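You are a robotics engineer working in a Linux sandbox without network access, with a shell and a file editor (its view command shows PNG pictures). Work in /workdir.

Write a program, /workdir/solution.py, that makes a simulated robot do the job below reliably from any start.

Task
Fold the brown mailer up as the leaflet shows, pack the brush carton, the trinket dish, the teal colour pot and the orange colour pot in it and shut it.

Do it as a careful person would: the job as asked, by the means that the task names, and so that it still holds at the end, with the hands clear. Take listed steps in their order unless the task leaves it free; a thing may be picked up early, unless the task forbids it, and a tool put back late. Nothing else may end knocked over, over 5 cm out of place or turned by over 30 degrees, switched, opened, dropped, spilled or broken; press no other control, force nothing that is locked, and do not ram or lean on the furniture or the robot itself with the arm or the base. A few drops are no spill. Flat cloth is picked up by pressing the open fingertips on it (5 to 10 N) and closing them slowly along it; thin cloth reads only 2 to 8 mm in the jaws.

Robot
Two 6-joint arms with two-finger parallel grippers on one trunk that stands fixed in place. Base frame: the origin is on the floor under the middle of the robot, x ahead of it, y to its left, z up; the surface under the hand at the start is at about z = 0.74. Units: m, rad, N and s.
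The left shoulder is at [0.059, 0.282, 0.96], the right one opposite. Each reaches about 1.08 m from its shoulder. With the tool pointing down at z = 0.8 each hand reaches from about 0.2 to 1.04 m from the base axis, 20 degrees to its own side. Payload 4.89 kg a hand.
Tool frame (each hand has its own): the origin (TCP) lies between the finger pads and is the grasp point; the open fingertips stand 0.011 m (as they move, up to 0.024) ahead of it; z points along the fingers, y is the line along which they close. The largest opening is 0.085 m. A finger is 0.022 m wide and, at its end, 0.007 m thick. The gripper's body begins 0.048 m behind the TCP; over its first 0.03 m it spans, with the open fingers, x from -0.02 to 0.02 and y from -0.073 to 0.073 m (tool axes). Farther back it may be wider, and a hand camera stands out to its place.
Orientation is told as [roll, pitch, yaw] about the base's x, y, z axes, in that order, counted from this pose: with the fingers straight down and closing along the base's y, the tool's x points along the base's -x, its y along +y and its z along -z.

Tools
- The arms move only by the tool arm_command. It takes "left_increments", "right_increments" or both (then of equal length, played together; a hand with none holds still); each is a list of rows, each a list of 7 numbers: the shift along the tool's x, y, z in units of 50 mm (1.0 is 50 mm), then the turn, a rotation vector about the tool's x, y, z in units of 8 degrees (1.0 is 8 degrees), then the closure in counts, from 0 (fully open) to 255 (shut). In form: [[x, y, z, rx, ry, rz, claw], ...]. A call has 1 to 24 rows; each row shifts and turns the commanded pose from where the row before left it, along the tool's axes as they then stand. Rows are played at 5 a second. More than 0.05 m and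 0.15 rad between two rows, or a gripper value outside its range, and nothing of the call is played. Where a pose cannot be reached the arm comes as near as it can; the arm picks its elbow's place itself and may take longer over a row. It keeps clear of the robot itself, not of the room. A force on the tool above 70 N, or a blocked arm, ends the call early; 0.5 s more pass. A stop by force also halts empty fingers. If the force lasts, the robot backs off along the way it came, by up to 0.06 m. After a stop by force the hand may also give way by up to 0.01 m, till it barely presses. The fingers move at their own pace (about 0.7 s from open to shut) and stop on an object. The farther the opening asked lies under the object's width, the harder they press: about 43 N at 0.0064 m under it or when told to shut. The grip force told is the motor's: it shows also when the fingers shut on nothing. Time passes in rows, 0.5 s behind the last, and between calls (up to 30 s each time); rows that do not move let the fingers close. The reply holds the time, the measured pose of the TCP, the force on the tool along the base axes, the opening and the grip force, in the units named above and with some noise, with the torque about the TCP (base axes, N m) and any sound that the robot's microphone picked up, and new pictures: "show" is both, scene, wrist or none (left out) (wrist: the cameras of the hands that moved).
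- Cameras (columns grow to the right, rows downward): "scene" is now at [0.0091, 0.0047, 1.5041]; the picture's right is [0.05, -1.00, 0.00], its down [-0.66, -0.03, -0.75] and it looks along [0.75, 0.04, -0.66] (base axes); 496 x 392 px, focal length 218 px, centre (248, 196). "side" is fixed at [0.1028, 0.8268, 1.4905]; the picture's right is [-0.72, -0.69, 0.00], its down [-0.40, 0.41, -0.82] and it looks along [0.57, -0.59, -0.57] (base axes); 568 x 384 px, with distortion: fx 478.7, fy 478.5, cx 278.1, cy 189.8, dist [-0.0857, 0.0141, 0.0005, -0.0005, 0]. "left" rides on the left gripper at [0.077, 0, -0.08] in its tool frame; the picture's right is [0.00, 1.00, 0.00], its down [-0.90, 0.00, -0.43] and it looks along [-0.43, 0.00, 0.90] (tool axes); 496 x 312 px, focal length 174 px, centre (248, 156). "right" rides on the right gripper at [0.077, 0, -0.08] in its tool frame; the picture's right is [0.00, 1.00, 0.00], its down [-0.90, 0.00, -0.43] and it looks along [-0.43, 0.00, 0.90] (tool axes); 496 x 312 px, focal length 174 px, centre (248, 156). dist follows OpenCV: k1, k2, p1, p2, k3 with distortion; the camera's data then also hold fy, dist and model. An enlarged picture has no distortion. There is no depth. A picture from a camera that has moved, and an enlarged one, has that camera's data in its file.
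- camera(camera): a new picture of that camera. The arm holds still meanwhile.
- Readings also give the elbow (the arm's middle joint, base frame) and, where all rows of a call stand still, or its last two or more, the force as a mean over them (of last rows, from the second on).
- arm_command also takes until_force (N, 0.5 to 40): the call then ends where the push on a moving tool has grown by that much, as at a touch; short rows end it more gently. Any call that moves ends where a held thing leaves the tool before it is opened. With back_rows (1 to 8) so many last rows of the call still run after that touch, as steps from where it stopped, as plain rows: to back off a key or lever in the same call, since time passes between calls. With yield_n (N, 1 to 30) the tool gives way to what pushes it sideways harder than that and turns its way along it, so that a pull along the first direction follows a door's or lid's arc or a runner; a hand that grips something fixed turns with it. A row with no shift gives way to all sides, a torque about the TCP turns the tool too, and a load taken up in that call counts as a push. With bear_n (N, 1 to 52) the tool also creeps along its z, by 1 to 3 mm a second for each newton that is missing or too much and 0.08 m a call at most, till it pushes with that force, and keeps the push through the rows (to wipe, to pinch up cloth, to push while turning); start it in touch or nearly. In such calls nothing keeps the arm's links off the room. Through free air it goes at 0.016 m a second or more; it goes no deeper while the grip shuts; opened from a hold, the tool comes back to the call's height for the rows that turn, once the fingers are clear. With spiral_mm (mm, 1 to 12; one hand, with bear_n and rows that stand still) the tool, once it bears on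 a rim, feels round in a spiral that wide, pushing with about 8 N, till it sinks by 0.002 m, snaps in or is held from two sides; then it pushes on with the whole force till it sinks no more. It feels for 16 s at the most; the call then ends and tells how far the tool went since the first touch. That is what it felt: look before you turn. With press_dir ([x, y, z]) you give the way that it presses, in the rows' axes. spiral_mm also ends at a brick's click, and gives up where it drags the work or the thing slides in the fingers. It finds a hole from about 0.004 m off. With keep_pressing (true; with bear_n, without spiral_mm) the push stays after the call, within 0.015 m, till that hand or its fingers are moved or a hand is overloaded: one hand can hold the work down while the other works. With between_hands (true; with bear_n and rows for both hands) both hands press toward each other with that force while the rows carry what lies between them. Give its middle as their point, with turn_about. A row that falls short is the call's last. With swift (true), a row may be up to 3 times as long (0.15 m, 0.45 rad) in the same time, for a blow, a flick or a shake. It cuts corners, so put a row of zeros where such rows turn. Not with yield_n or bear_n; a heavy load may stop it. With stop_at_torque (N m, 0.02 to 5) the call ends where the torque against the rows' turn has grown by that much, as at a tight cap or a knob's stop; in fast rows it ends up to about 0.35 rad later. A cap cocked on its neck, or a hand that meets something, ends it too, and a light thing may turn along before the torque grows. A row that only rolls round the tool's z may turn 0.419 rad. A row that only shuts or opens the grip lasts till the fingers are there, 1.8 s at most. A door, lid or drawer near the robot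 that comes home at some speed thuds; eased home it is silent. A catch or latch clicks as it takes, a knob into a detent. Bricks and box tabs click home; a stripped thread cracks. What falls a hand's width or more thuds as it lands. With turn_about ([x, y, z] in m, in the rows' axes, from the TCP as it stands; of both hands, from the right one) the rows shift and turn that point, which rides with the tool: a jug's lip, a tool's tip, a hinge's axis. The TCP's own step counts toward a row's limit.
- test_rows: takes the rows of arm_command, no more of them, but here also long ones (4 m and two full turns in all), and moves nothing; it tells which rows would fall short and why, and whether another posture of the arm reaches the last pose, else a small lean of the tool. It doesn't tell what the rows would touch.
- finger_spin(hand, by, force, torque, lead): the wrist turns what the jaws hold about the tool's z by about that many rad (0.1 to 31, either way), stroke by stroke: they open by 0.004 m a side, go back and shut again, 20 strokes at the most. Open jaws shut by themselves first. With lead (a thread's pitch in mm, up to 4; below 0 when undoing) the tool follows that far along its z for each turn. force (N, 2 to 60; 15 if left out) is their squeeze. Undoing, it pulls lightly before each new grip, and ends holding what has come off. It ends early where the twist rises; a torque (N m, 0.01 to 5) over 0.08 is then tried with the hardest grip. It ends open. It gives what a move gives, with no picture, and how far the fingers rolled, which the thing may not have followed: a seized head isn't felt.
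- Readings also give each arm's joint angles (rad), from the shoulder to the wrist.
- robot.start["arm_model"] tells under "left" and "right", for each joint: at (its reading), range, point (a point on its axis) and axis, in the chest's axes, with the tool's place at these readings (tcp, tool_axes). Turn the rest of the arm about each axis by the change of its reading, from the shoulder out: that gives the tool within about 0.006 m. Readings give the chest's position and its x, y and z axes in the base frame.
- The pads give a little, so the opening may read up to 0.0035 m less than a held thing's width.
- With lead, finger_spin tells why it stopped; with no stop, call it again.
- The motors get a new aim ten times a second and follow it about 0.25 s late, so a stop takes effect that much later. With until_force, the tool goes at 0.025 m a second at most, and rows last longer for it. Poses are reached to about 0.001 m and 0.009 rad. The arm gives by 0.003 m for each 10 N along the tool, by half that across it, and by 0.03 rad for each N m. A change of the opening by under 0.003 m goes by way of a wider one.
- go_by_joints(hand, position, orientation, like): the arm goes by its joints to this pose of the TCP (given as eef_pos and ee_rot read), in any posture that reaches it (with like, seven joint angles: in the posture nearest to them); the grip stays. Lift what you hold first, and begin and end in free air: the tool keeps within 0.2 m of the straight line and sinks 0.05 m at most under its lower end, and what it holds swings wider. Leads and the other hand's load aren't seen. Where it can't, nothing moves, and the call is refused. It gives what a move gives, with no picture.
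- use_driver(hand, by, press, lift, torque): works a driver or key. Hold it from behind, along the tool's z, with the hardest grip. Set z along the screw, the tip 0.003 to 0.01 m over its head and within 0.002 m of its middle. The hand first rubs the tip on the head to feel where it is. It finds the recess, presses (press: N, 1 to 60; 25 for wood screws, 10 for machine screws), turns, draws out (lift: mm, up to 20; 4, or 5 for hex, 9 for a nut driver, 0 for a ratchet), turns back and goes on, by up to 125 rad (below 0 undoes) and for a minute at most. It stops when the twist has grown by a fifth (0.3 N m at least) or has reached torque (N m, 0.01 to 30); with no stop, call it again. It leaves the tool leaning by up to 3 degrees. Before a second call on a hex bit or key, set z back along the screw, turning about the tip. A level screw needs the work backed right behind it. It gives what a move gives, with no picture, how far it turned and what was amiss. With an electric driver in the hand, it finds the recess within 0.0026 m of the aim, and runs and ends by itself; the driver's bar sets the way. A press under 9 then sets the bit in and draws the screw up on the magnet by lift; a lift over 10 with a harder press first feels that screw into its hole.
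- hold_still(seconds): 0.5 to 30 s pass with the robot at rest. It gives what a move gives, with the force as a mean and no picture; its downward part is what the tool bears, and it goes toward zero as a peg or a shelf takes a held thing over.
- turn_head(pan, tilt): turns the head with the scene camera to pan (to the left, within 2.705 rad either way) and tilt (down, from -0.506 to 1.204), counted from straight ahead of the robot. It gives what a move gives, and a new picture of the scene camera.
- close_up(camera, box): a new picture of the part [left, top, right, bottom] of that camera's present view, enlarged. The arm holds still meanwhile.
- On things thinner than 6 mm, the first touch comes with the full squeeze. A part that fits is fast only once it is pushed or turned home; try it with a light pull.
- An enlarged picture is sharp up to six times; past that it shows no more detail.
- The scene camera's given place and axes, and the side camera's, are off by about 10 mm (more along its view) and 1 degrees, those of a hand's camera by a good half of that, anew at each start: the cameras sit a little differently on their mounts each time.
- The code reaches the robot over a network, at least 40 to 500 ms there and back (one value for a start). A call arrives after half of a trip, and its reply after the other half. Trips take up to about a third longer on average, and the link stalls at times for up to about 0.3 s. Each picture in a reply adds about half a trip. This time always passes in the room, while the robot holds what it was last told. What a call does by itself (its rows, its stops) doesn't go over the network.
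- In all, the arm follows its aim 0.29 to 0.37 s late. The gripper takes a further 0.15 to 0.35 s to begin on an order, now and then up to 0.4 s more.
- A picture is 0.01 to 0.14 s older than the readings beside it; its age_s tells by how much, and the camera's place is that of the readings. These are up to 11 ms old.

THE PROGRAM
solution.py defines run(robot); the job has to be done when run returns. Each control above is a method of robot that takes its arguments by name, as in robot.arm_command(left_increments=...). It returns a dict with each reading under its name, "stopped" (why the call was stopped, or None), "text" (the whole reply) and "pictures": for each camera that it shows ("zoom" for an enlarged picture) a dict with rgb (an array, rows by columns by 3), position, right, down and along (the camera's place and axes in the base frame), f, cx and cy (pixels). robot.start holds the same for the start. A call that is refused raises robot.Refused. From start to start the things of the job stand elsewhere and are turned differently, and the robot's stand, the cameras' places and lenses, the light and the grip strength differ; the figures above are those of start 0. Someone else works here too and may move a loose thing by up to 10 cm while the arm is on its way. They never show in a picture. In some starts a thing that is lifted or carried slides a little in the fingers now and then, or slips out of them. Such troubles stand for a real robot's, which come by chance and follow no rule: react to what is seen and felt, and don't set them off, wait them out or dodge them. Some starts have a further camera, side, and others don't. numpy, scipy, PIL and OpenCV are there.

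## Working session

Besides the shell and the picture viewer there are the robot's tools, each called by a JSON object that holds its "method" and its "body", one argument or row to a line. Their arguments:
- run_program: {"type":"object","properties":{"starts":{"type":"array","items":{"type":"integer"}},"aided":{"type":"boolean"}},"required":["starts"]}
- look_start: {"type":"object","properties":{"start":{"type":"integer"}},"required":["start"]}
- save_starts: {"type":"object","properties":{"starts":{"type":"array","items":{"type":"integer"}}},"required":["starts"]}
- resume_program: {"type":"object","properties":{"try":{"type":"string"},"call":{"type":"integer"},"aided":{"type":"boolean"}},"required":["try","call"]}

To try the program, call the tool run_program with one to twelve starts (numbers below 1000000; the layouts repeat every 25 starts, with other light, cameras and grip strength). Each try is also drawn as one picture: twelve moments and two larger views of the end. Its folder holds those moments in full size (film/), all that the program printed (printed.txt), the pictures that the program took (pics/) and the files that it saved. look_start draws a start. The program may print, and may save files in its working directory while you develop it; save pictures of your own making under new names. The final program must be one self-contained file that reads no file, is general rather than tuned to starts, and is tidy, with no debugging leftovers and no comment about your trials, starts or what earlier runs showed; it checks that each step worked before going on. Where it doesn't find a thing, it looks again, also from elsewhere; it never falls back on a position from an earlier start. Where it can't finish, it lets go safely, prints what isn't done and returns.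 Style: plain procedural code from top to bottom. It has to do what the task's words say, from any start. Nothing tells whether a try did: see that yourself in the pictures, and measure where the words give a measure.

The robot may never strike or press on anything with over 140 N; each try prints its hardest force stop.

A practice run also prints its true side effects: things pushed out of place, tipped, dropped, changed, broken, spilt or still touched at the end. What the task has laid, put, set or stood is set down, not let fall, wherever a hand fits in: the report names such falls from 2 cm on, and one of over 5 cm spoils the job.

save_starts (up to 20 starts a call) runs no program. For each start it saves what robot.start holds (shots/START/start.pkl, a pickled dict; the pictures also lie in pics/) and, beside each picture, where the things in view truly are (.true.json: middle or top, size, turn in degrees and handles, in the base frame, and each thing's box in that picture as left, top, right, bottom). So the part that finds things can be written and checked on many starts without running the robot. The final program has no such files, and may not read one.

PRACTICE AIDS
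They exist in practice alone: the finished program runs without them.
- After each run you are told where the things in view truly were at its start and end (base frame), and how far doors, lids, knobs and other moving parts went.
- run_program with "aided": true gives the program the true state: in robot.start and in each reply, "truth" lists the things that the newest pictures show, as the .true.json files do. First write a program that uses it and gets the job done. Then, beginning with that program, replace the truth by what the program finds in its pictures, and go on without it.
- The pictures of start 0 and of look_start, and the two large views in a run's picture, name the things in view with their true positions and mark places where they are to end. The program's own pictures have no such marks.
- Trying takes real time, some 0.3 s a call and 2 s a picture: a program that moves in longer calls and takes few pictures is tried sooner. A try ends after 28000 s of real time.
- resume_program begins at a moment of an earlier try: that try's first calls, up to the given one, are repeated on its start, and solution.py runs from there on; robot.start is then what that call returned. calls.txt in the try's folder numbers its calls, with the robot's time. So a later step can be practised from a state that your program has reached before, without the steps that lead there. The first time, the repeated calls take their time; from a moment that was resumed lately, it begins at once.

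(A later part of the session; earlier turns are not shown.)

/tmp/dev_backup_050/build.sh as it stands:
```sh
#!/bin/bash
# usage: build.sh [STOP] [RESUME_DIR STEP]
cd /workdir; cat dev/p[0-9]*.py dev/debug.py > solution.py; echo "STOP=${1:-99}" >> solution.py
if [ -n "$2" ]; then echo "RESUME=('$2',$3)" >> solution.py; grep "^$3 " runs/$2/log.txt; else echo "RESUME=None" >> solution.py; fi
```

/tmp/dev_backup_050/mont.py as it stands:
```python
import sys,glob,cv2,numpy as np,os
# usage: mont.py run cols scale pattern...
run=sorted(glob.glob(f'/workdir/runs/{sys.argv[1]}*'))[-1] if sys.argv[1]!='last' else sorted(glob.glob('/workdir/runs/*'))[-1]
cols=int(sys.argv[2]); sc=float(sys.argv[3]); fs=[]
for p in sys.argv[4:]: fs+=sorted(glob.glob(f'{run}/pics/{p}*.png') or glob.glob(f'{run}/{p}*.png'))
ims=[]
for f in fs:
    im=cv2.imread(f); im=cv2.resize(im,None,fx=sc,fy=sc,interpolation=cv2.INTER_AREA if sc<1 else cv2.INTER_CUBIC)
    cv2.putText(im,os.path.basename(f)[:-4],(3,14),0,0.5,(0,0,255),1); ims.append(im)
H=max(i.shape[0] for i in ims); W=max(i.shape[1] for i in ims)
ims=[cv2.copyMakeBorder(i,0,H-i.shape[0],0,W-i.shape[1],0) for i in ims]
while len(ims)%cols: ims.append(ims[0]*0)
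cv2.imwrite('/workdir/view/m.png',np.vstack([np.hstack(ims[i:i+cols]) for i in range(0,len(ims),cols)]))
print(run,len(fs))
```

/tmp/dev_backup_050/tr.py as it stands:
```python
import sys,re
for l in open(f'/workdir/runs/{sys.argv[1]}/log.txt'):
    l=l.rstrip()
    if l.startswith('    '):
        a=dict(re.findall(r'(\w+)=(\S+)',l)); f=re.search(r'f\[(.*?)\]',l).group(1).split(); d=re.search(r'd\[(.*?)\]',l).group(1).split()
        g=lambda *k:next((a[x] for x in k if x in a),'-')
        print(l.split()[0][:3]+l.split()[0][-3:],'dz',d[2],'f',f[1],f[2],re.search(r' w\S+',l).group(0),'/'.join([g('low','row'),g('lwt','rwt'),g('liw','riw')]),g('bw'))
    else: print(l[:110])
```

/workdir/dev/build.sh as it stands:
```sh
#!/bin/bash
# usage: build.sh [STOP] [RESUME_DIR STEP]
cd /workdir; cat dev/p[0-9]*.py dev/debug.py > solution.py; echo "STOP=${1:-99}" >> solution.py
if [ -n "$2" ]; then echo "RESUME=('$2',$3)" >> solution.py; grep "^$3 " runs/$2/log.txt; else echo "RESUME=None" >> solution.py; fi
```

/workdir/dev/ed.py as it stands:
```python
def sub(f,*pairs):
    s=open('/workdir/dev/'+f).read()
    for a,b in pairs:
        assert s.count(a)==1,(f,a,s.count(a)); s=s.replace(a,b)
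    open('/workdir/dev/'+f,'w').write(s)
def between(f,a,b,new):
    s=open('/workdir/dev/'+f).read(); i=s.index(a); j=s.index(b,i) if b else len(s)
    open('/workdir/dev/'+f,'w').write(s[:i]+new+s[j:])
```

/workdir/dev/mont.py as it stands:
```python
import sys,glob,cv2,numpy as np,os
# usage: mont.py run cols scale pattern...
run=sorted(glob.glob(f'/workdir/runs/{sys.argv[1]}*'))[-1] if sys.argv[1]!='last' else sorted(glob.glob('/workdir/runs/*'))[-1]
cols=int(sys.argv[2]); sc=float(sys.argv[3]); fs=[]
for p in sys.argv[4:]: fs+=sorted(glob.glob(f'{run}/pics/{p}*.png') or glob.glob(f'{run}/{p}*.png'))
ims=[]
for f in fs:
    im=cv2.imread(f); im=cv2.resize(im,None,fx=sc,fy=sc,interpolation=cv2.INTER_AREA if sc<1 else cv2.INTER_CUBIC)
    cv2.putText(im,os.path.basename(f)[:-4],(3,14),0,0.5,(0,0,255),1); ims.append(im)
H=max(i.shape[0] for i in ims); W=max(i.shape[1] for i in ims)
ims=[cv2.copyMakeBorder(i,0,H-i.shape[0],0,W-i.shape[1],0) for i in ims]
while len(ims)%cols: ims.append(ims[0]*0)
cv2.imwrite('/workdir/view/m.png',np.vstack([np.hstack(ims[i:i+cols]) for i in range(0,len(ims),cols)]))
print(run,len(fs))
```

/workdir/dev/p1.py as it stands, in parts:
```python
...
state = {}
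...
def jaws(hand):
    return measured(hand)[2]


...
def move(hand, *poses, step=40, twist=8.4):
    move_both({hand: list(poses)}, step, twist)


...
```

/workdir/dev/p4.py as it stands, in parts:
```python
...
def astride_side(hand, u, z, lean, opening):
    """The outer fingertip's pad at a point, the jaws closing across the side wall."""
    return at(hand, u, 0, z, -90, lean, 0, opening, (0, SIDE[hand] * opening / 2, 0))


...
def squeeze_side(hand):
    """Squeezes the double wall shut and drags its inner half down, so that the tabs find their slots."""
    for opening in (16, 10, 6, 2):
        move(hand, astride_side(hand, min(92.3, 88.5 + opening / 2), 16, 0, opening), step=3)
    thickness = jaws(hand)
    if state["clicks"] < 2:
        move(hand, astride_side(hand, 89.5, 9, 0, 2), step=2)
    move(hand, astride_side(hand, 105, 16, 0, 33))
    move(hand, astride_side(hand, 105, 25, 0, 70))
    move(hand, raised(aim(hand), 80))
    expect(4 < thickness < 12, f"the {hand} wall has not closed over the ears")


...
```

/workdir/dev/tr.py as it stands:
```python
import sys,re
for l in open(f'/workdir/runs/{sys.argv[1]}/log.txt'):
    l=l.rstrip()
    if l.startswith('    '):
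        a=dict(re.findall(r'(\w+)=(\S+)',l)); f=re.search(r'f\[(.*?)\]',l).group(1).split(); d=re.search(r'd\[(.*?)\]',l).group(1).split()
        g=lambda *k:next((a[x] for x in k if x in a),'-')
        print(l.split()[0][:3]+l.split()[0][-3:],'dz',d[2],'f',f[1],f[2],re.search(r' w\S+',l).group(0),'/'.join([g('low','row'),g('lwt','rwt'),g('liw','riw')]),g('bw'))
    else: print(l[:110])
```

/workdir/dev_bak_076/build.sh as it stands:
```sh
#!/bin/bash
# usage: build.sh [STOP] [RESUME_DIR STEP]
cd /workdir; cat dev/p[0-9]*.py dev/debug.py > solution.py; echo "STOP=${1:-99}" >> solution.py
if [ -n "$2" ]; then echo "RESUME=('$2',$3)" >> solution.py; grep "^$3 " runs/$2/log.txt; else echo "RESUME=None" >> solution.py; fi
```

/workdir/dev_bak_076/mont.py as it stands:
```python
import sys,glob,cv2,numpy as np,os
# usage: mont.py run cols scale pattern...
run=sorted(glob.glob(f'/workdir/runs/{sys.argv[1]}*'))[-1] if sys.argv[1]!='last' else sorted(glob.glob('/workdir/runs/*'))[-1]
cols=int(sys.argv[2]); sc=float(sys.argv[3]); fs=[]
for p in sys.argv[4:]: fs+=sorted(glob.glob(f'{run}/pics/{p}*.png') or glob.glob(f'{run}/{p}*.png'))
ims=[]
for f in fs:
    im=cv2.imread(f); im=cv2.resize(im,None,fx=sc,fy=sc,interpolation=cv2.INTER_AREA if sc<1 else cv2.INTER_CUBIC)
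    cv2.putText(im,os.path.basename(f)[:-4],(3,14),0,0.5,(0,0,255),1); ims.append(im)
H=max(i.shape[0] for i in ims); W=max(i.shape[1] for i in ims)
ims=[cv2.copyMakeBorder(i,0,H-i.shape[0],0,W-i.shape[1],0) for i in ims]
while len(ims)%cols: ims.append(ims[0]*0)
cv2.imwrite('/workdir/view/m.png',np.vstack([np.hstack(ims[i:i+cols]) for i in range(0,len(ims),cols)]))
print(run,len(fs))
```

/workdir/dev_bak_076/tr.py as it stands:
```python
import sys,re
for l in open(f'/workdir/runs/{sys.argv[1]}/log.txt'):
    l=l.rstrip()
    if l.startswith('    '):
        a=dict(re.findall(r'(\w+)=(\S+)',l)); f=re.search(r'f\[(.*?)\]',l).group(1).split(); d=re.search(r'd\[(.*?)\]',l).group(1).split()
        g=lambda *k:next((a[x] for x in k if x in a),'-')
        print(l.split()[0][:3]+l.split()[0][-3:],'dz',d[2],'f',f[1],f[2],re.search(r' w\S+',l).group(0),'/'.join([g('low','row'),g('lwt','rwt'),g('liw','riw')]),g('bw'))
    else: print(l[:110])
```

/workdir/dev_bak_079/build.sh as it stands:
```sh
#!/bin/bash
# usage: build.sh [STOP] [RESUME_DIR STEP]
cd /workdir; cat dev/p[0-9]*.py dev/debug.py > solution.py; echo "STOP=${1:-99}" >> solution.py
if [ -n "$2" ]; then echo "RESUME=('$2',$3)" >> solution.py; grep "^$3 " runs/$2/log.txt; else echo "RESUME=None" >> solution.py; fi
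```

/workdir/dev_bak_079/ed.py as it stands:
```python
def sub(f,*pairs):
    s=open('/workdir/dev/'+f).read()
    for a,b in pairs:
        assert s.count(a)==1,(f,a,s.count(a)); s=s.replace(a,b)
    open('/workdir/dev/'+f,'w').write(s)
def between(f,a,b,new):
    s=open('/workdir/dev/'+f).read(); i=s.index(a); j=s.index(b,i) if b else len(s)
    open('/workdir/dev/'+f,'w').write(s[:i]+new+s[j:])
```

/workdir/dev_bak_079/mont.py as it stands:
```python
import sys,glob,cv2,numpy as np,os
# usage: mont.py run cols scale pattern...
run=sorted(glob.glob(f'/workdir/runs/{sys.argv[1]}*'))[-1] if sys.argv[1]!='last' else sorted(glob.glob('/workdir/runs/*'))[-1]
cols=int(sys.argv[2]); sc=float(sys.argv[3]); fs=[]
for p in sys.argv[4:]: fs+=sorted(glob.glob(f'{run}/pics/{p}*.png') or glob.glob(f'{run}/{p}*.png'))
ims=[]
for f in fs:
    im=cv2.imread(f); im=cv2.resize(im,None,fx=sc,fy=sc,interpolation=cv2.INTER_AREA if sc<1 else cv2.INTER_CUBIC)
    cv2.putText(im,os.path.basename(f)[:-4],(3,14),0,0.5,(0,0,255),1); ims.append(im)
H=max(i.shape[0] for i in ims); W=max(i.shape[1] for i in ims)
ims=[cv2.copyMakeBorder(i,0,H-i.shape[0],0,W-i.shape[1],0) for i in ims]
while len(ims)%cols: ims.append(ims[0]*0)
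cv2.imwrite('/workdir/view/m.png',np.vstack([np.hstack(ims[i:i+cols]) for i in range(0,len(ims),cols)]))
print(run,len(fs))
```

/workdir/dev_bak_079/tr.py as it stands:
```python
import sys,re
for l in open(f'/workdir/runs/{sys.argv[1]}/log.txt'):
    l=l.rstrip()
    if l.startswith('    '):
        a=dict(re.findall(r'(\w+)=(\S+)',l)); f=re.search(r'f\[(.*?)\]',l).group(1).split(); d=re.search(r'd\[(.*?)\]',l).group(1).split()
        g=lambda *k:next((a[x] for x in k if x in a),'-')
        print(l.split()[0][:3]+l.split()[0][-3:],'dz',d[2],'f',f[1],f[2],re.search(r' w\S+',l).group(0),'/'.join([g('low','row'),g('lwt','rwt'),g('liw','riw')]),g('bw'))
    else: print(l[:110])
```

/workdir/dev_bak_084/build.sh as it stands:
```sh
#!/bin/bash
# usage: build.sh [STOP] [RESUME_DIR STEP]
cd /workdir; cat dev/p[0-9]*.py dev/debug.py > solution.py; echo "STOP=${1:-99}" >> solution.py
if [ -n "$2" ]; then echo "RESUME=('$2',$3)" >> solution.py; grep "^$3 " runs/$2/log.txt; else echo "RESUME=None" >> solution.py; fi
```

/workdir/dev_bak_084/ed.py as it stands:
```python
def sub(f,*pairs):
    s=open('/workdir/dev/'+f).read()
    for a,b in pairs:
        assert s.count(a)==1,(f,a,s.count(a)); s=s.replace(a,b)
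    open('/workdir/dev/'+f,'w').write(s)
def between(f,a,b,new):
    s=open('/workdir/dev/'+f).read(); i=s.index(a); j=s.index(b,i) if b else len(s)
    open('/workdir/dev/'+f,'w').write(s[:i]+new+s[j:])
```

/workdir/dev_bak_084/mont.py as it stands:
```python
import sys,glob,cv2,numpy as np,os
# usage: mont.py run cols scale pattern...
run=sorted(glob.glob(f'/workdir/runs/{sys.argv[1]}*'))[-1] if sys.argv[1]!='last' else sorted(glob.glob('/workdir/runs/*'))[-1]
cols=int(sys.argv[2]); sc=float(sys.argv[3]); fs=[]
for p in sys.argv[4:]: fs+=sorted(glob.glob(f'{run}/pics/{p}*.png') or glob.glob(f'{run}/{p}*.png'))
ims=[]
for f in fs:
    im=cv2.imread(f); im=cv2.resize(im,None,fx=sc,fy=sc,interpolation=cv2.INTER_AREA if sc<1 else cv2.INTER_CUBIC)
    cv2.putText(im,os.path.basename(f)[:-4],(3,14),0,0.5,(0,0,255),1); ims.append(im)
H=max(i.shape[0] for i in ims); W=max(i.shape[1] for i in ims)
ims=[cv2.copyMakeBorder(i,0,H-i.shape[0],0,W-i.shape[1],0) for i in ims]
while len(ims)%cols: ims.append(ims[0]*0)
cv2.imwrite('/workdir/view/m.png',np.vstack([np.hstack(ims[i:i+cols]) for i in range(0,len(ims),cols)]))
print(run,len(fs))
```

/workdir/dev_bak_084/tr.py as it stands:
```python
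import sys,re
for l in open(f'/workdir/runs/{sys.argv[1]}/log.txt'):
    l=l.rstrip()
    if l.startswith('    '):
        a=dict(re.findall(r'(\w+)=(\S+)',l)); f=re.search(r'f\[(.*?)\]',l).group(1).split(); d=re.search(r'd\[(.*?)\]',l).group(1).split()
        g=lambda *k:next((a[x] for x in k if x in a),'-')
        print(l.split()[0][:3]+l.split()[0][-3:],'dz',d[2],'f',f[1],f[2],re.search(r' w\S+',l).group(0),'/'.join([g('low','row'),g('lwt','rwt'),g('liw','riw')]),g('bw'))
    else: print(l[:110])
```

```bash
cd /workdir; sh dev/build.sh 10 086_start131 9; echo "WATCH=('stand_side','press_ridge','close_side','squeeze_side','lock_side'); MAXFAIL=0; WATCH_AT=(100,0,30)" >> solution.py
```

```text
9 fold_side('right',) #343 t522
9 fold_side('right',) #402 t623
9 fold_side('right',) #448 t696
```

{"method": "resume_program", "body": {
  "try": "086_start131",
  "call": 343,
  "aided": true
}}

```text
start 131: the program ran to its end; ended at 632 s after 84 calls; force stops 0; side effects: none; picture: runs/087_start131/film.png
truly, at the start (base frame, m): brown mailer middle [0.814, -0.205, 0.741], turned 14.0 degrees; brush carton middle [0.745, 0.205, 0.749], turned 147.0 degrees; brown mailer inside top [0.813, -0.201, 0.742], turned 14.0 degrees; trinket dish middle [0.987, 0.155, 0.75], turned -74.0 degrees; colour pot middle [0.956, -0.345, 0.75], turned 148.0 degrees; colour pot middle [0.767, -0.437, 0.75], turned -58.0 degrees; letter d block middle [0.73, 0.405, 0.76], turned 94.0 degrees; brown mailer left inner wall middle [0.643, -0.247, 0.741], turned to -0.0 degrees (shut 90.0, open 0.0); brown mailer tuck flap middle [0.756, 0.032, 0.741], turned to -0.0 degrees (shut 90.0, open 0.0); letter a block middle [0.79, 0.405, 0.76], turned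 -85.0 degrees; brown mailer left wall top middle [0.671, -0.24, 0.741], turned to -0.0 degrees (shut 90.0, open 0.0); brass thumb nut middle [0.88, 0.315, 0.746], turned -90.0 degrees; brown mailer left front ear middle [0.724, -0.311, 0.741], turned to -0.0 degrees (shut 90.0, open 0.0); letter e block middle [0.73, 0.455, 0.76], turned -93.0 degrees; brown mailer left outer wall middle [0.699, -0.233, 0.741], turned to -0.0 degrees (shut 90.0, open 0.0); letter m block middle [0.79, 0.455, 0.76], turned -92.0 degrees
truly, at the end (base frame, m): brown mailer middle [0.714, -0.038, 0.741], turned -89.0 degrees; brush carton middle [0.745, 0.279, 0.749], turned -180.0 degrees; brown mailer inside top [0.718, -0.038, 0.742], turned -89.0 degrees; trinket dish middle [0.975, 0.211, 0.75], turned -74.0 degrees; colour pot middle [0.956, -0.345, 0.75], turned 148.0 degrees; colour pot middle [0.767, -0.437, 0.75], turned -58.0 degrees; brown mailer right lid wing middle [0.775, -0.14, 0.852], turned to 10.1 degrees (shut 90.0, open 0.0); brown mailer left lid wing middle [0.776, 0.065, 0.852], turned to 0.7 degrees (shut 90.0, open 0.0); brown mailer left wall top middle [0.713, 0.05, 0.795], turned to 87.2 degrees (shut 90.0, open 0.0); brown mailer right wall top middle [0.715, -0.127, 0.795], turned to 88.4 degrees (shut 90.0, open 0.0); brown mailer left outer wall middle [0.713, 0.053, 0.768], turned to 89.5 degrees (shut 90.0, open 0.0); brown mailer left front ear middle [0.68, 0.05, 0.768], turned to 89.5 degrees (shut 90.0, open 0.0); brown mailer right outer wall middle [0.715, -0.129, 0.768], turned to 89.5 degrees (shut 90.0, open 0.0); brown mailer right front ear middle [0.682, -0.127, 0.768], turned to 89.5 degrees (shut 90.0, open 0.0); brown mailer left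 inner wall middle [0.713, 0.048, 0.769], turned to 92.1 degrees (shut 90.0, open 0.0); brown mailer right inner wall middle [0.715, -0.124, 0.769], turned to 90.8 degrees (shut 90.0, open 0.0)
truly, parts that move: brown mailer left inner wall turns from 90 (shut) to 0 (open) degrees: -0 at the start, -0 to 100.1 on the way, 92.1 at the end; brown mailer tuck flap turns from 90 (shut) to 0 (open) degrees: -0 at the start, -0 to 0.1 on the way, 0 at the end; brown mailer left wall top turns from 90 (shut) to 0 (open) degrees: -0 at the start, -0 to 100.3 on the way, 87.2 at the end; brown mailer left front ear turns from 90 (shut) to 0 (open) degrees: -0 at the start, -40.3 to 164.5 on the way, 89.5 at the end; brown mailer left outer wall turns from 90 (shut) to 0 (open) degrees: -0 at the start, -0.2 to 91.6 on the way, 89.5 at the end; brown mailer back wall turns from 90 (shut) to 0 (open) degrees: -0 at the start, -0.1 to 156.9 on the way, 85.8 at the end; brown mailer left back ear turns from 90 (shut) to 0 (open) degrees: 0 at the start, -46.2 to 165.2 on the way, 89.5 at the end; brown mailer lid turns from 90 (shut) to 0 (open) degrees: -0 at the start, -1.6 to 3.4 on the way, 0.5 at the end
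```

```bash
cd /workdir; python dev/tr.py 087_start131; ls runs/087_start131/pics | grep zoom.png | tr '\n' ' '
```

```text
9 fold_side('right',) #343 t0
  o34 #350 make_room s0.91 [712.3 -38.9   0.6] e[ 0.3  0.1 -0.4]
  o35 #354 get_set s0.87 [712.4 -38.7   0.6] e[ 0.4 -0.  -0.1] row=0/0 (rw 10) (rfe 96)
  o36 #358 approach s0.77 [712.4 -38.6   0.6] e[ 0.3  0.  -0.1] (fw 86)
   hold l #361 f[-5.7  2.4 21.9] h3.9
  o37 #369 crease_side s0.71 [713.5 -37.7   0.5] e[ 0.4  0.2 -0.4] riw=21 (fw 86) (rfe 96)
sta252 dz -1. f 0.7 0.5  w0.3/h16.6 27/1/22 86
sta253 dz 0.5 f -1.3 -0.9  w0.3/h41.2 90/1/22 -
sta254 dz 0. f -2. 0.9  w0.3/h62.8 91/10/37 -
pre262 dz 0.2 f -1.4 2.6  w0.3/h62.2 91/13/44 -
pre263 dz 9.8 f -0.9 22.4  w0.3/h57.9 88/75/23 -
pre264 dz 11.2 f -0.9 25.5  w0.3/h55.2 86/93/11 -
pre269 dz -1.7 f 0.1 -0.2  w0.3/h88.1 -/55/21 86
clo279 dz -0.3 f -0.1 0.2  w38.3/h52.6 50/55/21 86
clo280 dz -1.1 f -0.5 -0.7  w38.3/h54.8 88/55/23 -
clo281 dz -0.4 f 0. 1.4  w24.4/h19.6 90/101/51 -
squ287 dz 2.1 f 0.8 4.5  w17.7/h18.1 90/101/62 -
squ287 dz 2.4 f 3.9 6.  w14.3/h18.5 89/88/80 -
squ287 dz 2.9 f 0.1 6.7  w6.6/h18.9 90/73/107 -
squ287 dz 2.7 f -1.9 6.3  w6.6/h18.8 90/74/107 -
squ290 dz 9.1 f -3.4 21.5  w6.6/h18.2 90/84/96 -
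squ291 dz -0.5 f -0.3 -0.7  w32.4/h15.4 90/86/93 -
squ292 dz -0.1 f -0.1 0.2  w70.3/h25.0 90/86/93 -
squ293 dz 1.6 f 0.4 -0.1  w70.9/h107.0 -/86/- 86
loc299 dz -1. f 0.5 -0.7  w0.1/h103.9 -/86/93 86
loc300 dz 0.3 f -0.1 0.6  w0.1/h62.3 90/86/93 -
   !! #417 lock_side:1301  heard: click, click
loc301 dz 5. f 0.4 11.3  w0.1/h56.0 90/88/91 -
loc306 dz -1. f -0.1 0.1  w0.1/h128.9 -/88/- 86
   up l f[-1.3  0.7 26.2] d[ 2.8  0.6 -1.1] sunk14.5
  o38 #427 fold_side s0.82 [714.8 -38.6   0.7] e[ 0.8 -0.3 -0. ] row=90/90 bw=87 lid=-1 (rw 10)
10 pack('teal pot',) #427 t631
end 631.1
390_zoom.png 391_zoom.png 392_zoom.png 393_zoom.png 397_zoom.png 401_zoom.png 413_zoom.png 421_zoom.png 423_zoom.png 425_zoom.png 427_zoom.png 429_zoom.png 431_zoom.png 437_zoom.png 439_zoom.png 441_zoom.png 443_zoom.png 446_zoom.png 448_zoom.png 450_zoom.png 452_zoom.png 454_zoom.png 456_zoom.png 458_zoom.png 460_zoom.png 462_zoom.png 464_zoom.png 466_zoom.png 468_zoom.png 473_zoom.png 
```

```bash
cd /workdir; cat > solution.py <<'E'
import numpy as np
def zoom(robot,cam,p,half):
    import json
    j=robot.camera(camera=cam)["pictures"][cam]
    l=(np.array(p)-np.array(j["position"]))@np.stack([j["right"],j["down"],j["along"]],axis=1); c=np.array([j["cx"],j["cy"]])+j["f"]*l[:2]/l[2]
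    return robot.close_up(camera=cam,box=[int(n) for n in [max(0,c[0]-half*1.3),max(0,c[1]-half),c[0]+half*1.3,c[1]+half]]).get("truth") or []
def run(robot):
    s=robot.start
    print(s["stopped"], [s[k] for k in ("right_wrist_force","right_width","right_gripper_force","right_eef_pos")])
    T=zoom(robot,"scene",(.713,-.125,.77),22)+zoom(robot,"right",(.70,-.12,.76),70)+zoom(robot,"left",(.70,-.12,.76),70)
    T={t["name"]:t for t in T}
    print([(n[13:],t["now"]) for n,t in T.items() if "now" in t and ("right" in n or n.endswith(("front wall","back wall")))])
E
```

```text
(no output)
```

{"method": "resume_program", "body": {
  "try": "086_start131",
  "call": 390,
  "aided": true
}}

```text
start 131: the program ran to its end; ended at 605 s after 6 calls; force stops 0; side effects: kit box is still touched; kit box right side is still touched; kit box right inner is still touched; picture: runs/088_start131/film.png
truly, at the start (base frame, m): brown mailer middle [0.814, -0.205, 0.741], turned 14.0 degrees; brush carton middle [0.745, 0.205, 0.749], turned 147.0 degrees; brown mailer inside top [0.813, -0.201, 0.742], turned 14.0 degrees; trinket dish middle [0.987, 0.155, 0.75], turned -74.0 degrees; colour pot middle [0.956, -0.345, 0.75], turned 148.0 degrees; colour pot middle [0.767, -0.437, 0.75], turned -58.0 degrees; letter d block middle [0.73, 0.405, 0.76], turned 94.0 degrees; brown mailer left inner wall middle [0.643, -0.247, 0.741], turned to -0.0 degrees (shut 90.0, open 0.0); brown mailer tuck flap middle [0.756, 0.032, 0.741], turned to -0.0 degrees (shut 90.0, open 0.0); letter a block middle [0.79, 0.405, 0.76], turned -85.0 degrees; brown mailer left wall top middle [0.671, -0.24, 0.741], turned to -0.0 degrees (shut 90.0, open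 0.0); brass thumb nut middle [0.88, 0.315, 0.746], turned -90.0 degrees; brown mailer left front ear middle [0.724, -0.311, 0.741], turned to -0.0 degrees (shut 90.0, open 0.0); letter e block middle [0.73, 0.455, 0.76], turned -93.0 degrees; brown mailer left outer wall middle [0.699, -0.233, 0.741], turned to -0.0 degrees (shut 90.0, open 0.0); letter m block middle [0.79, 0.455, 0.76], turned -92.0 degrees
truly, at the end (base frame, m): brown mailer middle [0.714, -0.039, 0.741], turned -89.0 degrees; brush carton middle [0.745, 0.279, 0.749], turned -180.0 degrees; brown mailer inside top [0.718, -0.039, 0.742], turned -89.0 degrees; trinket dish middle [0.975, 0.211, 0.75], turned -74.0 degrees; colour pot middle [0.956, -0.345, 0.75], turned 148.0 degrees; colour pot middle [0.767, -0.437, 0.75], turned -58.0 degrees; brown mailer right wall top middle [0.715, -0.128, 0.795], turned to 94.2 degrees (shut 90.0, open 0.0); brown mailer right inner wall middle [0.715, -0.119, 0.769], turned to 71.2 degrees (shut 90.0, open 0.0); brown mailer right outer wall middle [0.715, -0.13, 0.768], turned to 89.1 degrees (shut 90.0, open 0.0); brown mailer right back ear middle [0.748, -0.127, 0.768], turned to 89.4 degrees (shut 90.0, open 0.0); brown mailer right front ear middle [0.682, -0.128, 0.768], turned to 89.4 degrees (shut 90.0, open 0.0); brown mailer left inner wall middle [0.713, 0.047, 0.769], turned to 92.1 degrees (shut 90.0, open 0.0); brown mailer left outer wall middle [0.713, 0.052, 0.768], turned to 89.5 degrees (shut 90.0, open 0.0); brown mailer front wall middle [0.656, -0.04, 0.768], turned to 86.3 degrees (shut 90.0, open 0.0); brown mailer left wall top middle [0.713, 0.05, 0.795], turned to 87.2 degrees (shut 90.0, open 0.0); brown mailer left front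 ear middle [0.68, 0.049, 0.768], turned to 89.5 degrees (shut 90.0, open 0.0)
truly, parts that move: brown mailer left inner wall turns from 90 (shut) to 0 (open) degrees: -0 at the start, -0 to 92.6 on the way, 92.1 at the end; brown mailer tuck flap turns from 90 (shut) to 0 (open) degrees: -0 at the start, -0 to -0 on the way, 0 at the end; brown mailer left wall top turns from 90 (shut) to 0 (open) degrees: -0 at the start, -0 to 87.6 on the way, 87.2 at the end; brown mailer left front ear turns from 90 (shut) to 0 (open) degrees: -0 at the start, -0 to 89.5 on the way, 89.5 at the end; brown mailer left outer wall turns from 90 (shut) to 0 (open) degrees: -0 at the start, -0 to 89.5 on the way, 89.5 at the end; brown mailer right lid wing turns from 90 (shut) to 0 (open) degrees: 10 at the start, 10 to 10 on the way, 10 at the end; brown mailer left lid wing turns from 90 (shut) to 0 (open) degrees: 0.7 at the start, 0.7 to 0.7 on the way, 0.7 at the end; brown mailer right inner wall turns from 90 (shut) to 0 (open) degrees: -0 at the start, -0 to 71.2 on the way, 71.2 at the end
None [[3.3, 6.8, 8.0], 0.0155, 21.9, [0.715, -0.1235, 0.7842]]
[('right wall top', 94.3), ('right inner wall', 71.0), ('right outer wall', 89.1), ('right back ear', 89.4), ('right front ear', 89.4), ('front wall', 86.3)]
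```

```bash
cd /workdir; python dev/mont.py 088_start131 3 0.9 '*zoom'
```

```text
/workdir/runs/088_start131 3
```

View /workdir/view/m.png

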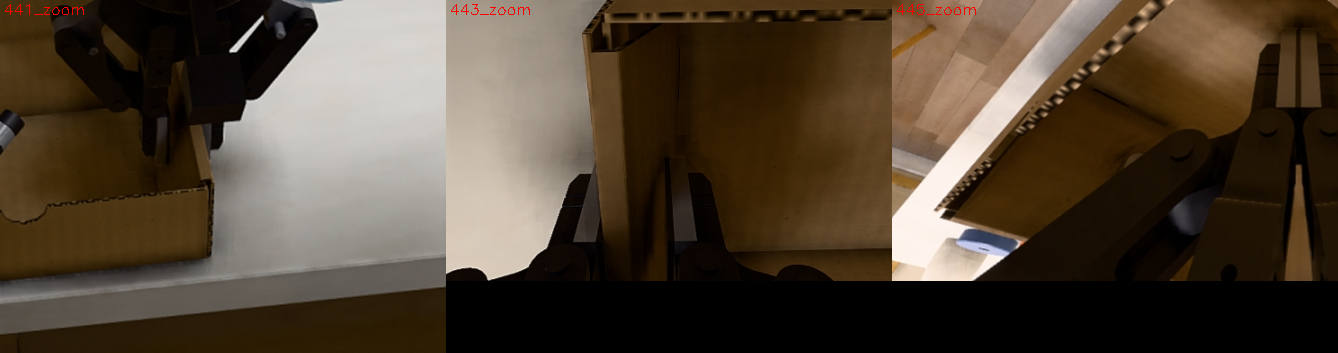

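```bash
cd /workdir; awk '$1>=283 && $1<=307 && $2=="l"' runs/086_start134/aim.txt | cut -c1-100; cat > solution.py <<'E'
def run(robot):
    for k in range(5):
        s=robot.arm_command(right_increments=[[0,0,-0.04,0,0,0,249]])
        T={t["name"]:t for t in robot.camera(camera="right").get("truth") or []}
        print(s["stopped"], [s[k] for k in ("right_wrist_force","right_width","right_gripper_force")],s["right_eef_pos"][2],[(n[19:],t["now"]) for n,t in T.items() if "now" in t and "right" in n and "wall" in n])
E
```

```text
283 l 23 0.3 -1.3 12.7 -0.4 -0.12 -0.09 27.0 press_ridge 1264
284 l 23 0.2 -1.5 14.1 -0.4 -0.4 -0.09 29.6 bear_down 1037
286 l 23 1.5 -0.8 0.3 0.12 -0.16 0.14 0.9 press_ridge 1269
287 l 24 0.1 0.1 1.4 0.11 0.17 0.09 1.1 close_side 1279
288 l 25 -1.0 0.9 0.2 0.11 0.06 0.09 0.9 close_side 1280
290 l 1 0.8 -1.1 3.1 -0.17 -0.12 0.09 4.7 close_side 1281
291 l 1 1.6 0.1 2.5 -0.17 -0.23 -0.02 3.1 squeeze_side 1287
292 l 1 1.3 -0.4 2.0 -0.11 -0.0 -0.02 3.0 squeeze_side 1287
293 l 1 1.3 0.1 1.9 0.11 0.0 -0.02 2.9 squeeze_side 1287
294 l 1 1.3 0.2 1.8 0.0 -0.11 -0.02 3.2 squeeze_side 1287
295 l 1 1.2 0.2 8.7 0.0 -0.17 -0.02 18.4 squeeze_side 1290
296 l 1 0.6 0.1 0.4 0.0 -0.17 -0.02 0.5 squeeze_side 1291
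297 l 2 0.3 1.0 0.9 -0.12 0.29 -0.02 1.6 squeeze_side 1292
298 l 3 -0.9 2.7 1.6 -0.08 0.08 -0.01 0.9 squeeze_side 1293
299 l 4 0.4 -1.7 0.5 -0.11 -0.06 -0.03 1.3 lock_side 1299
300 l 5 2.4 -2.0 -0.1 -0.11 -0.12 0.08 0.7 lock_side 1300
301 l 6 1.7 -1.8 7.8 -0.63 -0.29 -0.03 14.8 lock_side 1301
302 l 6 1.5 -3.3 11.1 -0.97 -0.64 -0.03 23.1 bear_down 1037
303 l 6 1.5 -3.4 11.9 -1.09 -0.58 -0.03 25.4 bear_down 1037
304 l 6 1.4 -3.9 16.3 -1.2 -0.69 -0.02 34.8 bear_down 1037
305 l 6 1.4 -4.0 18.4 -1.49 -0.69 -0.08 37.8 bear_down 1037
306 l 6 1.4 -4.0 19.4 -1.49 -0.69 -0.08 41.9 bear_down 1037
307 l 6 2.1 -2.6 0.2 -0.11 -0.12 0.08 0.8 lock_side 1306
```

{"method": "resume_program", "body": {
  "try": "086_start131",
  "call": 390,
  "aided": true
}}

```text
start 131: the program ran to its end; ended at 611 s after 10 calls; force stops 0; side effects: kit box is still touched; kit box right side is still touched; kit box right inner is still touched; picture: runs/089_start131/film.png
truly, at the start (base frame, m): brown mailer middle [0.814, -0.205, 0.741], turned 14.0 degrees; brush carton middle [0.745, 0.205, 0.749], turned 147.0 degrees; brown mailer inside top [0.813, -0.201, 0.742], turned 14.0 degrees; trinket dish middle [0.987, 0.155, 0.75], turned -74.0 degrees; colour pot middle [0.956, -0.345, 0.75], turned 148.0 degrees; colour pot middle [0.767, -0.437, 0.75], turned -58.0 degrees; letter d block middle [0.73, 0.405, 0.76], turned 94.0 degrees; brown mailer left inner wall middle [0.643, -0.247, 0.741], turned to -0.0 degrees (shut 90.0, open 0.0); brown mailer tuck flap middle [0.756, 0.032, 0.741], turned to -0.0 degrees (shut 90.0, open 0.0); letter a block middle [0.79, 0.405, 0.76], turned -85.0 degrees; brown mailer left wall top middle [0.671, -0.24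, 0.741], turned to -0.0 degrees (shut 90.0, open 0.0); brass thumb nut middle [0.88, 0.315, 0.746], turned -90.0 degrees; brown mailer left front ear middle [0.724, -0.311, 0.741], turned to -0.0 degrees (shut 90.0, open 0.0); letter e block middle [0.73, 0.455, 0.76], turned -93.0 degrees; brown mailer left outer wall middle [0.699, -0.233, 0.741], turned to -0.0 degrees (shut 90.0, open 0.0); letter m block middle [0.79, 0.455, 0.76], turned -92.0 degrees
truly, at the end (base frame, m): brown mailer middle [0.713, -0.039, 0.741], turned -90.0 degrees; brush carton middle [0.745, 0.279, 0.749], turned -180.0 degrees; brown mailer inside top [0.717, -0.039, 0.742], turned -90.0 degrees; trinket dish middle [0.975, 0.211, 0.75], turned -74.0 degrees; colour pot middle [0.956, -0.345, 0.75], turned 148.0 degrees; colour pot middle [0.767, -0.437, 0.75], turned -58.0 degrees; brown mailer right wall top middle [0.714, -0.127, 0.796], turned to 72.8 degrees (shut 90.0, open 0.0); brown mailer right inner wall middle [0.714, -0.125, 0.77], turned to 107.4 degrees (shut 90.0, open 0.0); brown mailer right outer wall middle [0.714, -0.13, 0.768], turned to 89.9 degrees (shut 90.0, open 0.0); brown mailer right front ear middle [0.681, -0.128, 0.768], turned to 89.5 degrees (shut 90.0, open 0.0); brown mailer left inner wall middle [0.713, 0.047, 0.769], turned to 92.1 degrees (shut 90.0, open 0.0); brown mailer left outer wall middle [0.713, 0.052, 0.768], turned to 89.5 degrees (shut 90.0, open 0.0); brown mailer front wall middle [0.656, -0.039, 0.768], turned to 86.3 degrees (shut 90.0, open 0.0); brown mailer left wall top middle [0.713, 0.05, 0.795], turned to 87.2 degrees (shut 90.0, open 0.0); brown mailer left front ear middle [0.68, 0.05, 0.768], turned to 89.5 degrees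 (shut 90.0, open 0.0); brown mailer left back ear middle [0.746, 0.05, 0.768], turned to 89.5 degrees (shut 90.0, open 0.0)
truly, parts that move: brown mailer left inner wall turns from 90 (shut) to 0 (open) degrees: -0 at the start, -0 to 92.1 on the way, 92.1 at the end; brown mailer tuck flap turns from 90 (shut) to 0 (open) degrees: -0 at the start, -0 to -0 on the way, -0 at the end; brown mailer left wall top turns from 90 (shut) to 0 (open) degrees: -0 at the start, -0 to 87.2 on the way, 87.2 at the end; brown mailer left front ear turns from 90 (shut) to 0 (open) degrees: -0 at the start, -0 to 89.5 on the way, 89.5 at the end; brown mailer left outer wall turns from 90 (shut) to 0 (open) degrees: -0 at the start, -0 to 89.5 on the way, 89.5 at the end; brown mailer right wall top turns from 90 (shut) to 0 (open) degrees: 95.1 at the start, 72.8 to 95.1 on the way, 72.8 at the end; brown mailer right inner wall turns from 90 (shut) to 0 (open) degrees: 69.8 at the start, 69.8 to 107.5 on the way, 107.4 at the end; brown mailer right outer wall turns from 90 (shut) to 0 (open) degrees: 89.2 at the start, 89.1 to 89.9 on the way, 89.9 at the end
None [[1.8, 6.8, 5.5], 0.0153, 21.4] 0.7842 [('wall top', 93.7), ('inner wall', 71.9), ('outer wall', 89.1)]
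None [[2.9, -0.8, 3.8], 0.0062, 29.2] 0.7852 [('wall top', 72.8), ('inner wall', 107.5), ('outer wall', 89.8)]
None [[3.5, 0.5, -1.2], 0.0062, 17.7] 0.7852 [('wall top', 72.9), ('inner wall', 107.3), ('outer wall', 89.8)]
None [[3.0, 1.1, -5.7], 0.0062, 17.7] 0.7853 [('wall top', 72.9), ('inner wall', 107.3), ('outer wall', 89.8)]
None [[3.1, -0.7, -7.8], 0.0062, 17.7] 0.7856 [('wall top', 72.8), ('inner wall', 107.4), ('outer wall', 89.9)]
```

```bash
cd /workdir; python - <<'E'
import sys; sys.path.insert(0,'dev')
from ed import *
sub('p4.py',('''    thickness = jaws(hand)
    if state["clicks"] < 2:
''','''    for z in (20, 23, 26):
        if jaws(hand) > 9:
            move(hand, astride_side(hand, 89.5, z, 0, 2))
    thickness = jaws(hand)
    if state["clicks"] < 2:
'''),
('''"""Squeezes the double wall shut and drags its inner half down, so that the tabs find their slots."""''',
'''"""Squeezes the double wall shut, easing it up if its edge jams on the base, and drags it down, so that the tabs find their slots."""'''))
E
cat > solution.py <<'E'
def run(robot):
    def show(s):
        T={t["name"]:t for t in (robot.camera(camera="left").get("truth") or [])+(robot.camera(camera="right").get("truth") or [])}
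        print(s["stopped"], "click" in s["text"],[s[k] for k in ("left_wrist_force","left_width","left_gripper_force","left_eef_pos")],[(n[18:],t["now"]) for n,t in T.items() if "now" in t and "left" in n and "wing" not in n],T["brown mailer"]["centre"],T["brown mailer"]["yaw"])
    show(robot.start)
    for k in range(5):
        show(robot.arm_command(left_increments=[[0,0,0.05,0,0,0,249]]))
    robot.close_up(camera="left",box=[150,100,350,260])
    show(robot.arm_command(left_increments=[[0,0,-0.1,0,0,0,156]]))
    robot.close_up(camera="left",box=[150,100,350,260])
E
```

```text
(no output)
```

{"method": "resume_program", "body": {
  "try": "086_start134",
  "call": 294,
  "aided": true
}}

```text
start 134: the program ran to its end; ended at 424 s after 22 calls; force stops 0; side effects: kit box is still touched; picture: runs/090_start134/film.png
truly, at the start (base frame, m): brown mailer middle [0.782, -0.054, 0.741], turned -102.0 degrees; brush carton middle [0.701, 0.191, 0.749], turned 79.0 degrees; brown mailer inside top [0.786, -0.055, 0.742], turned -102.0 degrees; trinket dish middle [0.8, 0.307, 0.75], turned -9.0 degrees; colour pot middle [0.862, -0.215, 0.75], turned 172.0 degrees; colour pot middle [0.884, -0.294, 0.75], turned -117.0 degrees; brown mailer right inner wall middle [0.744, -0.226, 0.741], turned to 0.0 degrees (shut 90.0, open 0.0); brown mailer right wall top middle [0.75, -0.198, 0.741], turned to 0.0 degrees (shut 90.0, open 0.0); brown mailer right outer wall middle [0.757, -0.169, 0.741], turned to -0.0 degrees (shut 90.0, open 0.0); brown mailer right front ear middle [0.678, -0.147, 0.741], turned to -0.0 degrees (shut 90.0, open 0.0); brown mailer right back ear middle [0.837, -0.182, 0.741], turned to -0.0 degrees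 (shut 90.0, open 0.0); mould key middle [0.785, -0.423, 0.748], turned -90.0 degrees; pouring collar middle [0.69, -0.45, 0.746], turned -90.0 degrees; mould key middle [0.84, -0.418, 0.748], turned -90.0 degrees; brown mailer front wall middle [0.702, -0.036, 0.741], turned to 0.0 degrees (shut 90.0, open 0.0); brown mailer right lid wing middle [0.923, -0.191, 0.741], turned to 0.0 degrees (shut 90.0, open 0.0)
truly, at the end (base frame, m): brown mailer middle [0.658, -0.003, 0.741], turned -90.0 degrees; brush carton middle [0.684, 0.3, 0.749], turned 0.0 degrees; brown mailer inside top [0.662, -0.003, 0.742], turned -90.0 degrees; trinket dish middle [0.8, 0.307, 0.75], turned -9.0 degrees; colour pot middle [0.816, -0.31, 0.75], turned 171.0 degrees; colour pot middle [0.884, -0.294, 0.75], turned -117.0 degrees; brown mailer left inner wall middle [0.657, 0.083, 0.77], turned to 101.7 degrees (shut 90.0, open 0.0); brown mailer left outer wall middle [0.657, 0.088, 0.768], turned to 89.5 degrees (shut 90.0, open 0.0); brown mailer left wall top middle [0.657, 0.086, 0.796], turned to 77.4 degrees (shut 90.0, open 0.0); brown mailer left back ear middle [0.692, 0.086, 0.769], turned to 89.4 degrees (shut 90.0, open 0.0); brown mailer left front ear middle [0.623, 0.086, 0.769], turned to 89.4 degrees (shut 90.0, open 0.0); brown mailer front wall middle [0.599, -0.003, 0.767], turned to 83.6 degrees (shut 90.0, open 0.0); brown mailer back wall middle [0.717, -0.003, 0.768], turned to 83.6 degrees (shut 90.0, open 0.0); brown mailer right front ear middle [0.623, -0.091, 0.769], turned to 91.7 degrees (shut 90.0, open 0.0); brown mailer right back ear middle [0.692, -0.092, 0.769], turned to 87.8 degrees (shut 90.0, open 0.0); brown mailer right outer wall middle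 [0.658, -0.121, 0.741], turned to 0.0 degrees (shut 90.0, open 0.0)
truly, parts that move: brown mailer right inner wall turns from 90 (shut) to 0 (open) degrees: 0 at the start, 0 to 0 on the way, -0 at the end; brown mailer right wall top turns from 90 (shut) to 0 (open) degrees: 0 at the start, 0 to 0.2 on the way, 0.2 at the end; brown mailer right outer wall turns from 90 (shut) to 0 (open) degrees: -0 at the start, -0 to 0.5 on the way, 0 at the end; brown mailer right front ear turns from 90 (shut) to 0 (open) degrees: -0 at the start, -30.9 to 166.8 on the way, 91.7 at the end; brown mailer right back ear turns from 90 (shut) to 0 (open) degrees: -0 at the start, -34.9 to 160.1 on the way, 87.8 at the end; brown mailer front wall turns from 90 (shut) to 0 (open) degrees: 0 at the start, 0 to 153.7 on the way, 83.6 at the end; brown mailer right lid wing turns from 90 (shut) to 0 (open) degrees: 0 at the start, -0.3 to 0 on the way, 0 at the end; brown mailer back wall turns from 90 (shut) to 0 (open) degrees: -0 at the start, -0 to 154.2 on the way, 83.6 at the end
None False [[2.5, 2.2, -0.2], 0.0066, 17.6, [0.6575, 0.0856, 0.7817]] [('inner wall', 107.7), ('outer wall', 90.0), ('wall top', 72.6), ('back ear', 89.6), ('front ear', 89.6)] [0.657, -0.003, 0.741] -90.0
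None False [[-1.3, 0.9, 4.9], 0.0066, 18.3, [0.6574, 0.0857, 0.7817]] [('inner wall', 107.7), ('outer wall', 89.8), ('wall top', 72.6), ('back ear', 89.5), ('front ear', 89.5)] [0.657, -0.003, 0.741] -90.0
None False [[-0.5, 1.8, 10.2], 0.0066, 17.8, [0.6574, 0.0857, 0.7817]] [('inner wall', 107.7), ('outer wall', 89.8), ('wall top', 72.6), ('back ear', 89.5), ('front ear', 89.5)] [0.657, -0.003, 0.741] -90.0
None False [[-2.6, 2.3, 16.9], 0.0066, 18.0, [0.6574, 0.0857, 0.7816]] [('inner wall', 107.2), ('outer wall', 89.9), ('wall top', 73.1), ('back ear', 89.5), ('front ear', 89.5)] [0.657, -0.003, 0.741] -90.0
None False [[-2.7, 1.6, 20.9], 0.0066, 17.7, [0.6575, 0.0856, 0.7814]] [('inner wall', 105.2), ('outer wall', 89.9), ('wall top', 75.1), ('back ear', 89.5), ('front ear', 89.5)] [0.658, -0.003, 0.741] -90.0
None False [[-1.1, 3.0, 21.4], 0.0066, 18.8, [0.658, 0.0857, 0.7792]] [('inner wall', 102.9), ('outer wall', 89.9), ('wall top', 77.5), ('back ear', 89.5), ('front ear', 89.5)] [0.658, -0.003, 0.741] -90.0
None False [[-0.4, -1.0, -0.3], 0.0337, 0.2, [0.6576, 0.0857, 0.7734]] [('inner wall', 101.7), ('outer wall', 89.5), ('wall top', 77.4), ('back ear', 89.4), ('front ear', 89.4)] [0.658, -0.003, 0.741] -90.0
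```

```bash
cd /workdir; cat > solution.py <<'E'
def run(robot):
    def show(s):
        T={t["name"]:t for t in (robot.camera(camera="left").get("truth") or [])+(robot.close_up(camera="scene",box=[190,150,290,230]).get("truth") or [])}
        print("click" in s["text"],[s[k] for k in ("left_wrist_force","left_eef_pos")],[("".join(w[0] for w in n[13:].split()),t["now"]) for n,t in T.items() if "now" in t and ("left" in n and "wall" in n or n.endswith(("front wall","back wall")))],T["brown mailer"]["centre"][:2])
    show(robot.start)
    for k in range(6):
        show(robot.arm_command(left_increments=[[0,0,0.04,0,0,0,255]]*2))
    robot.close_up(camera="left",box=[150,80,350,240])
E
```

```text
(no output)
```

{"method": "resume_program", "body": {
  "try": "086_start134",
  "call": 300,
  "aided": true
}}

```text
start 134: the program ran to its end; ended at 435 s after 21 calls; force stops 0; side effects: kit box is still touched; kit box left inner is still touched; picture: runs/091_start134/film.png
truly, at the start (base frame, m): brown mailer middle [0.782, -0.054, 0.741], turned -102.0 degrees; brush carton middle [0.701, 0.191, 0.749], turned 79.0 degrees; brown mailer inside top [0.786, -0.055, 0.742], turned -102.0 degrees; trinket dish middle [0.8, 0.307, 0.75], turned -9.0 degrees; colour pot middle [0.862, -0.215, 0.75], turned 172.0 degrees; colour pot middle [0.884, -0.294, 0.75], turned -117.0 degrees; brown mailer right inner wall middle [0.744, -0.226, 0.741], turned to 0.0 degrees (shut 90.0, open 0.0); brown mailer right wall top middle [0.75, -0.198, 0.741], turned to 0.0 degrees (shut 90.0, open 0.0); brown mailer right outer wall middle [0.757, -0.169, 0.741], turned to -0.0 degrees (shut 90.0, open 0.0); brown mailer right front ear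 middle [0.678, -0.147, 0.741], turned to -0.0 degrees (shut 90.0, open 0.0); brown mailer right back ear middle [0.837, -0.182, 0.741], turned to -0.0 degrees (shut 90.0, open 0.0); mould key middle [0.785, -0.423, 0.748], turned -90.0 degrees; pouring collar middle [0.69, -0.45, 0.746], turned -90.0 degrees; mould key middle [0.84, -0.418, 0.748], turned -90.0 degrees; brown mailer front wall middle [0.702, -0.036, 0.741], turned to 0.0 degrees (shut 90.0, open 0.0); brown mailer right lid wing middle [0.923, -0.191, 0.741], turned to 0.0 degrees (shut 90.0, open 0.0)
truly, at the end (base frame, m): brown mailer middle [0.658, -0.003, 0.741], turned -90.0 degrees; brush carton middle [0.684, 0.3, 0.749], turned 0.0 degrees; brown mailer inside top [0.662, -0.003, 0.742], turned -90.0 degrees; trinket dish middle [0.8, 0.307, 0.75], turned -9.0 degrees; colour pot middle [0.816, -0.31, 0.75], turned 171.0 degrees; colour pot middle [0.884, -0.294, 0.75], turned -117.0 degrees; brown mailer left inner wall middle [0.657, 0.095, 0.793], turned to 92.1 degrees (shut 90.0, open 0.0); brown mailer left wall top middle [0.657, 0.121, 0.787], turned to 26.2 degrees (shut 90.0, open 0.0); brown mailer left front ear middle [0.623, 0.082, 0.768], turned to 98.6 degrees (shut 90.0, open 0.0); brown mailer left outer wall middle [0.657, 0.104, 0.763], turned to 53.5 degrees (shut 90.0, open 0.0); brown mailer front wall middle [0.599, -0.003, 0.768], turned to 85.0 degrees (shut 90.0, open 0.0); brown mailer back wall middle [0.716, -0.002, 0.768], turned to 85.0 degrees (shut 90.0, open 0.0); brown mailer right front ear middle [0.624, -0.09, 0.768], turned to 91.7 degrees (shut 90.0, open 0.0); brown mailer left back ear middle [0.691, 0.082, 0.768], turned to 98.7 degrees (shut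 90.0, open 0.0); brown mailer right back ear middle [0.692, -0.092, 0.768], turned to 87.8 degrees (shut 90.0, open 0.0); brown mailer left lid wing middle [0.722, 0.1, 0.852], turned to 0.8 degrees (shut 90.0, open 0.0)
truly, parts that move: brown mailer right inner wall turns from 90 (shut) to 0 (open) degrees: 0 at the start, 0 to 0 on the way, 0 at the end; brown mailer right wall top turns from 90 (shut) to 0 (open) degrees: 0 at the start, 0 to 0 on the way, 0 at the end; brown mailer right outer wall turns from 90 (shut) to 0 (open) degrees: -0 at the start, -0 to -0 on the way, 0 at the end; brown mailer right front ear turns from 90 (shut) to 0 (open) degrees: -0 at the start, -0 to 91.7 on the way, 91.7 at the end; brown mailer right back ear turns from 90 (shut) to 0 (open) degrees: -0 at the start, -0 to 87.8 on the way, 87.8 at the end; brown mailer front wall turns from 90 (shut) to 0 (open) degrees: 0 at the start, 0 to 85 on the way, 85 at the end; brown mailer right lid wing turns from 90 (shut) to 0 (open) degrees: 0 at the start, 0 to 0 on the way, 0 at the end; brown mailer left inner wall turns from 90 (shut) to 0 (open) degrees: 107.7 at the start, 60.9 to 107.7 on the way, 92.1 at the end
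False [[0.7, -0.5, 0.0], [0.6486, 0.0833, 0.8258]] [('liw', 68.2), ('lwt', 46.9), ('fw', 83.4), ('bw', 83.4), ('low', 48.6)] [0.658, -0.003]
False [[0.5, -0.7, 3.8], [0.6482, 0.0841, 0.8234]] [('liw', 69.9), ('lwt', 47.8), ('fw', 83.4), ('low', 47.8), ('bw', 83.4)] [0.658, -0.003]
False [[-3.7, -1.7, 11.1], [0.6481, 0.0834, 0.8227]] [('liw', 74.2), ('lwt', 43.7), ('fw', 83.6), ('low', 49.1), ('bw', 83.6)] [0.658, -0.003]
False [[-2.2, -3.3, 17.0], [0.6481, 0.0819, 0.8222]] [('liw', 78.0), ('lwt', 40.0), ('fw', 84.0), ('low', 50.8), ('bw', 84.0)] [0.658, -0.003]
False [[-4.7, -5.8, 23.4], [0.6481, 0.0809, 0.8211]] [('liw', 81.8), ('lwt', 36.5), ('low', 52.1), ('fw', 84.5), ('bw', 84.5)] [0.658, -0.003]
False [[-7.2, -4.8, 32.3], [0.6481, 0.0809, 0.8207]] [('liw', 87.6), ('lwt', 30.7), ('low', 52.8), ('fw', 84.8), ('bw', 84.8)] [0.658, -0.003]
False [[-8.5, -5.6, 40.4], [0.6481, 0.0807, 0.8204]] [('liw', 92.0), ('lwt', 26.3), ('low', 53.4), ('fw', 85.0), ('bw', 85.0)] [0.658, -0.003]
```

```bash
cd /workdir; cat > solution.py <<'E'
def run(robot):
    def show(s):
        T={t["name"]:t for t in (robot.camera(camera="left").get("truth") or [])+(robot.close_up(camera="scene",box=[190,150,290,230]).get("truth") or [])}
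        print("click" in s["text"],s["left_wrist_force"][2],s["left_eef_pos"][2],[("".join(w[0] for w in n[13:].split()),t["now"]) for n,t in T.items() if "now" in t and ("left" in n and "wall" in n or n.endswith(("front wall","back wall")))])
    show(robot.start)
    for k in range(4):
        show(robot.arm_command(left_increments=[[0,0,0.04,0,0,0,249]]*3))
    show(robot.arm_command(left_increments=[[0,0,-0.18,0,0,0,156]]))
    show(robot.hold_still(seconds=6))
E
```

```text
(no output)
```

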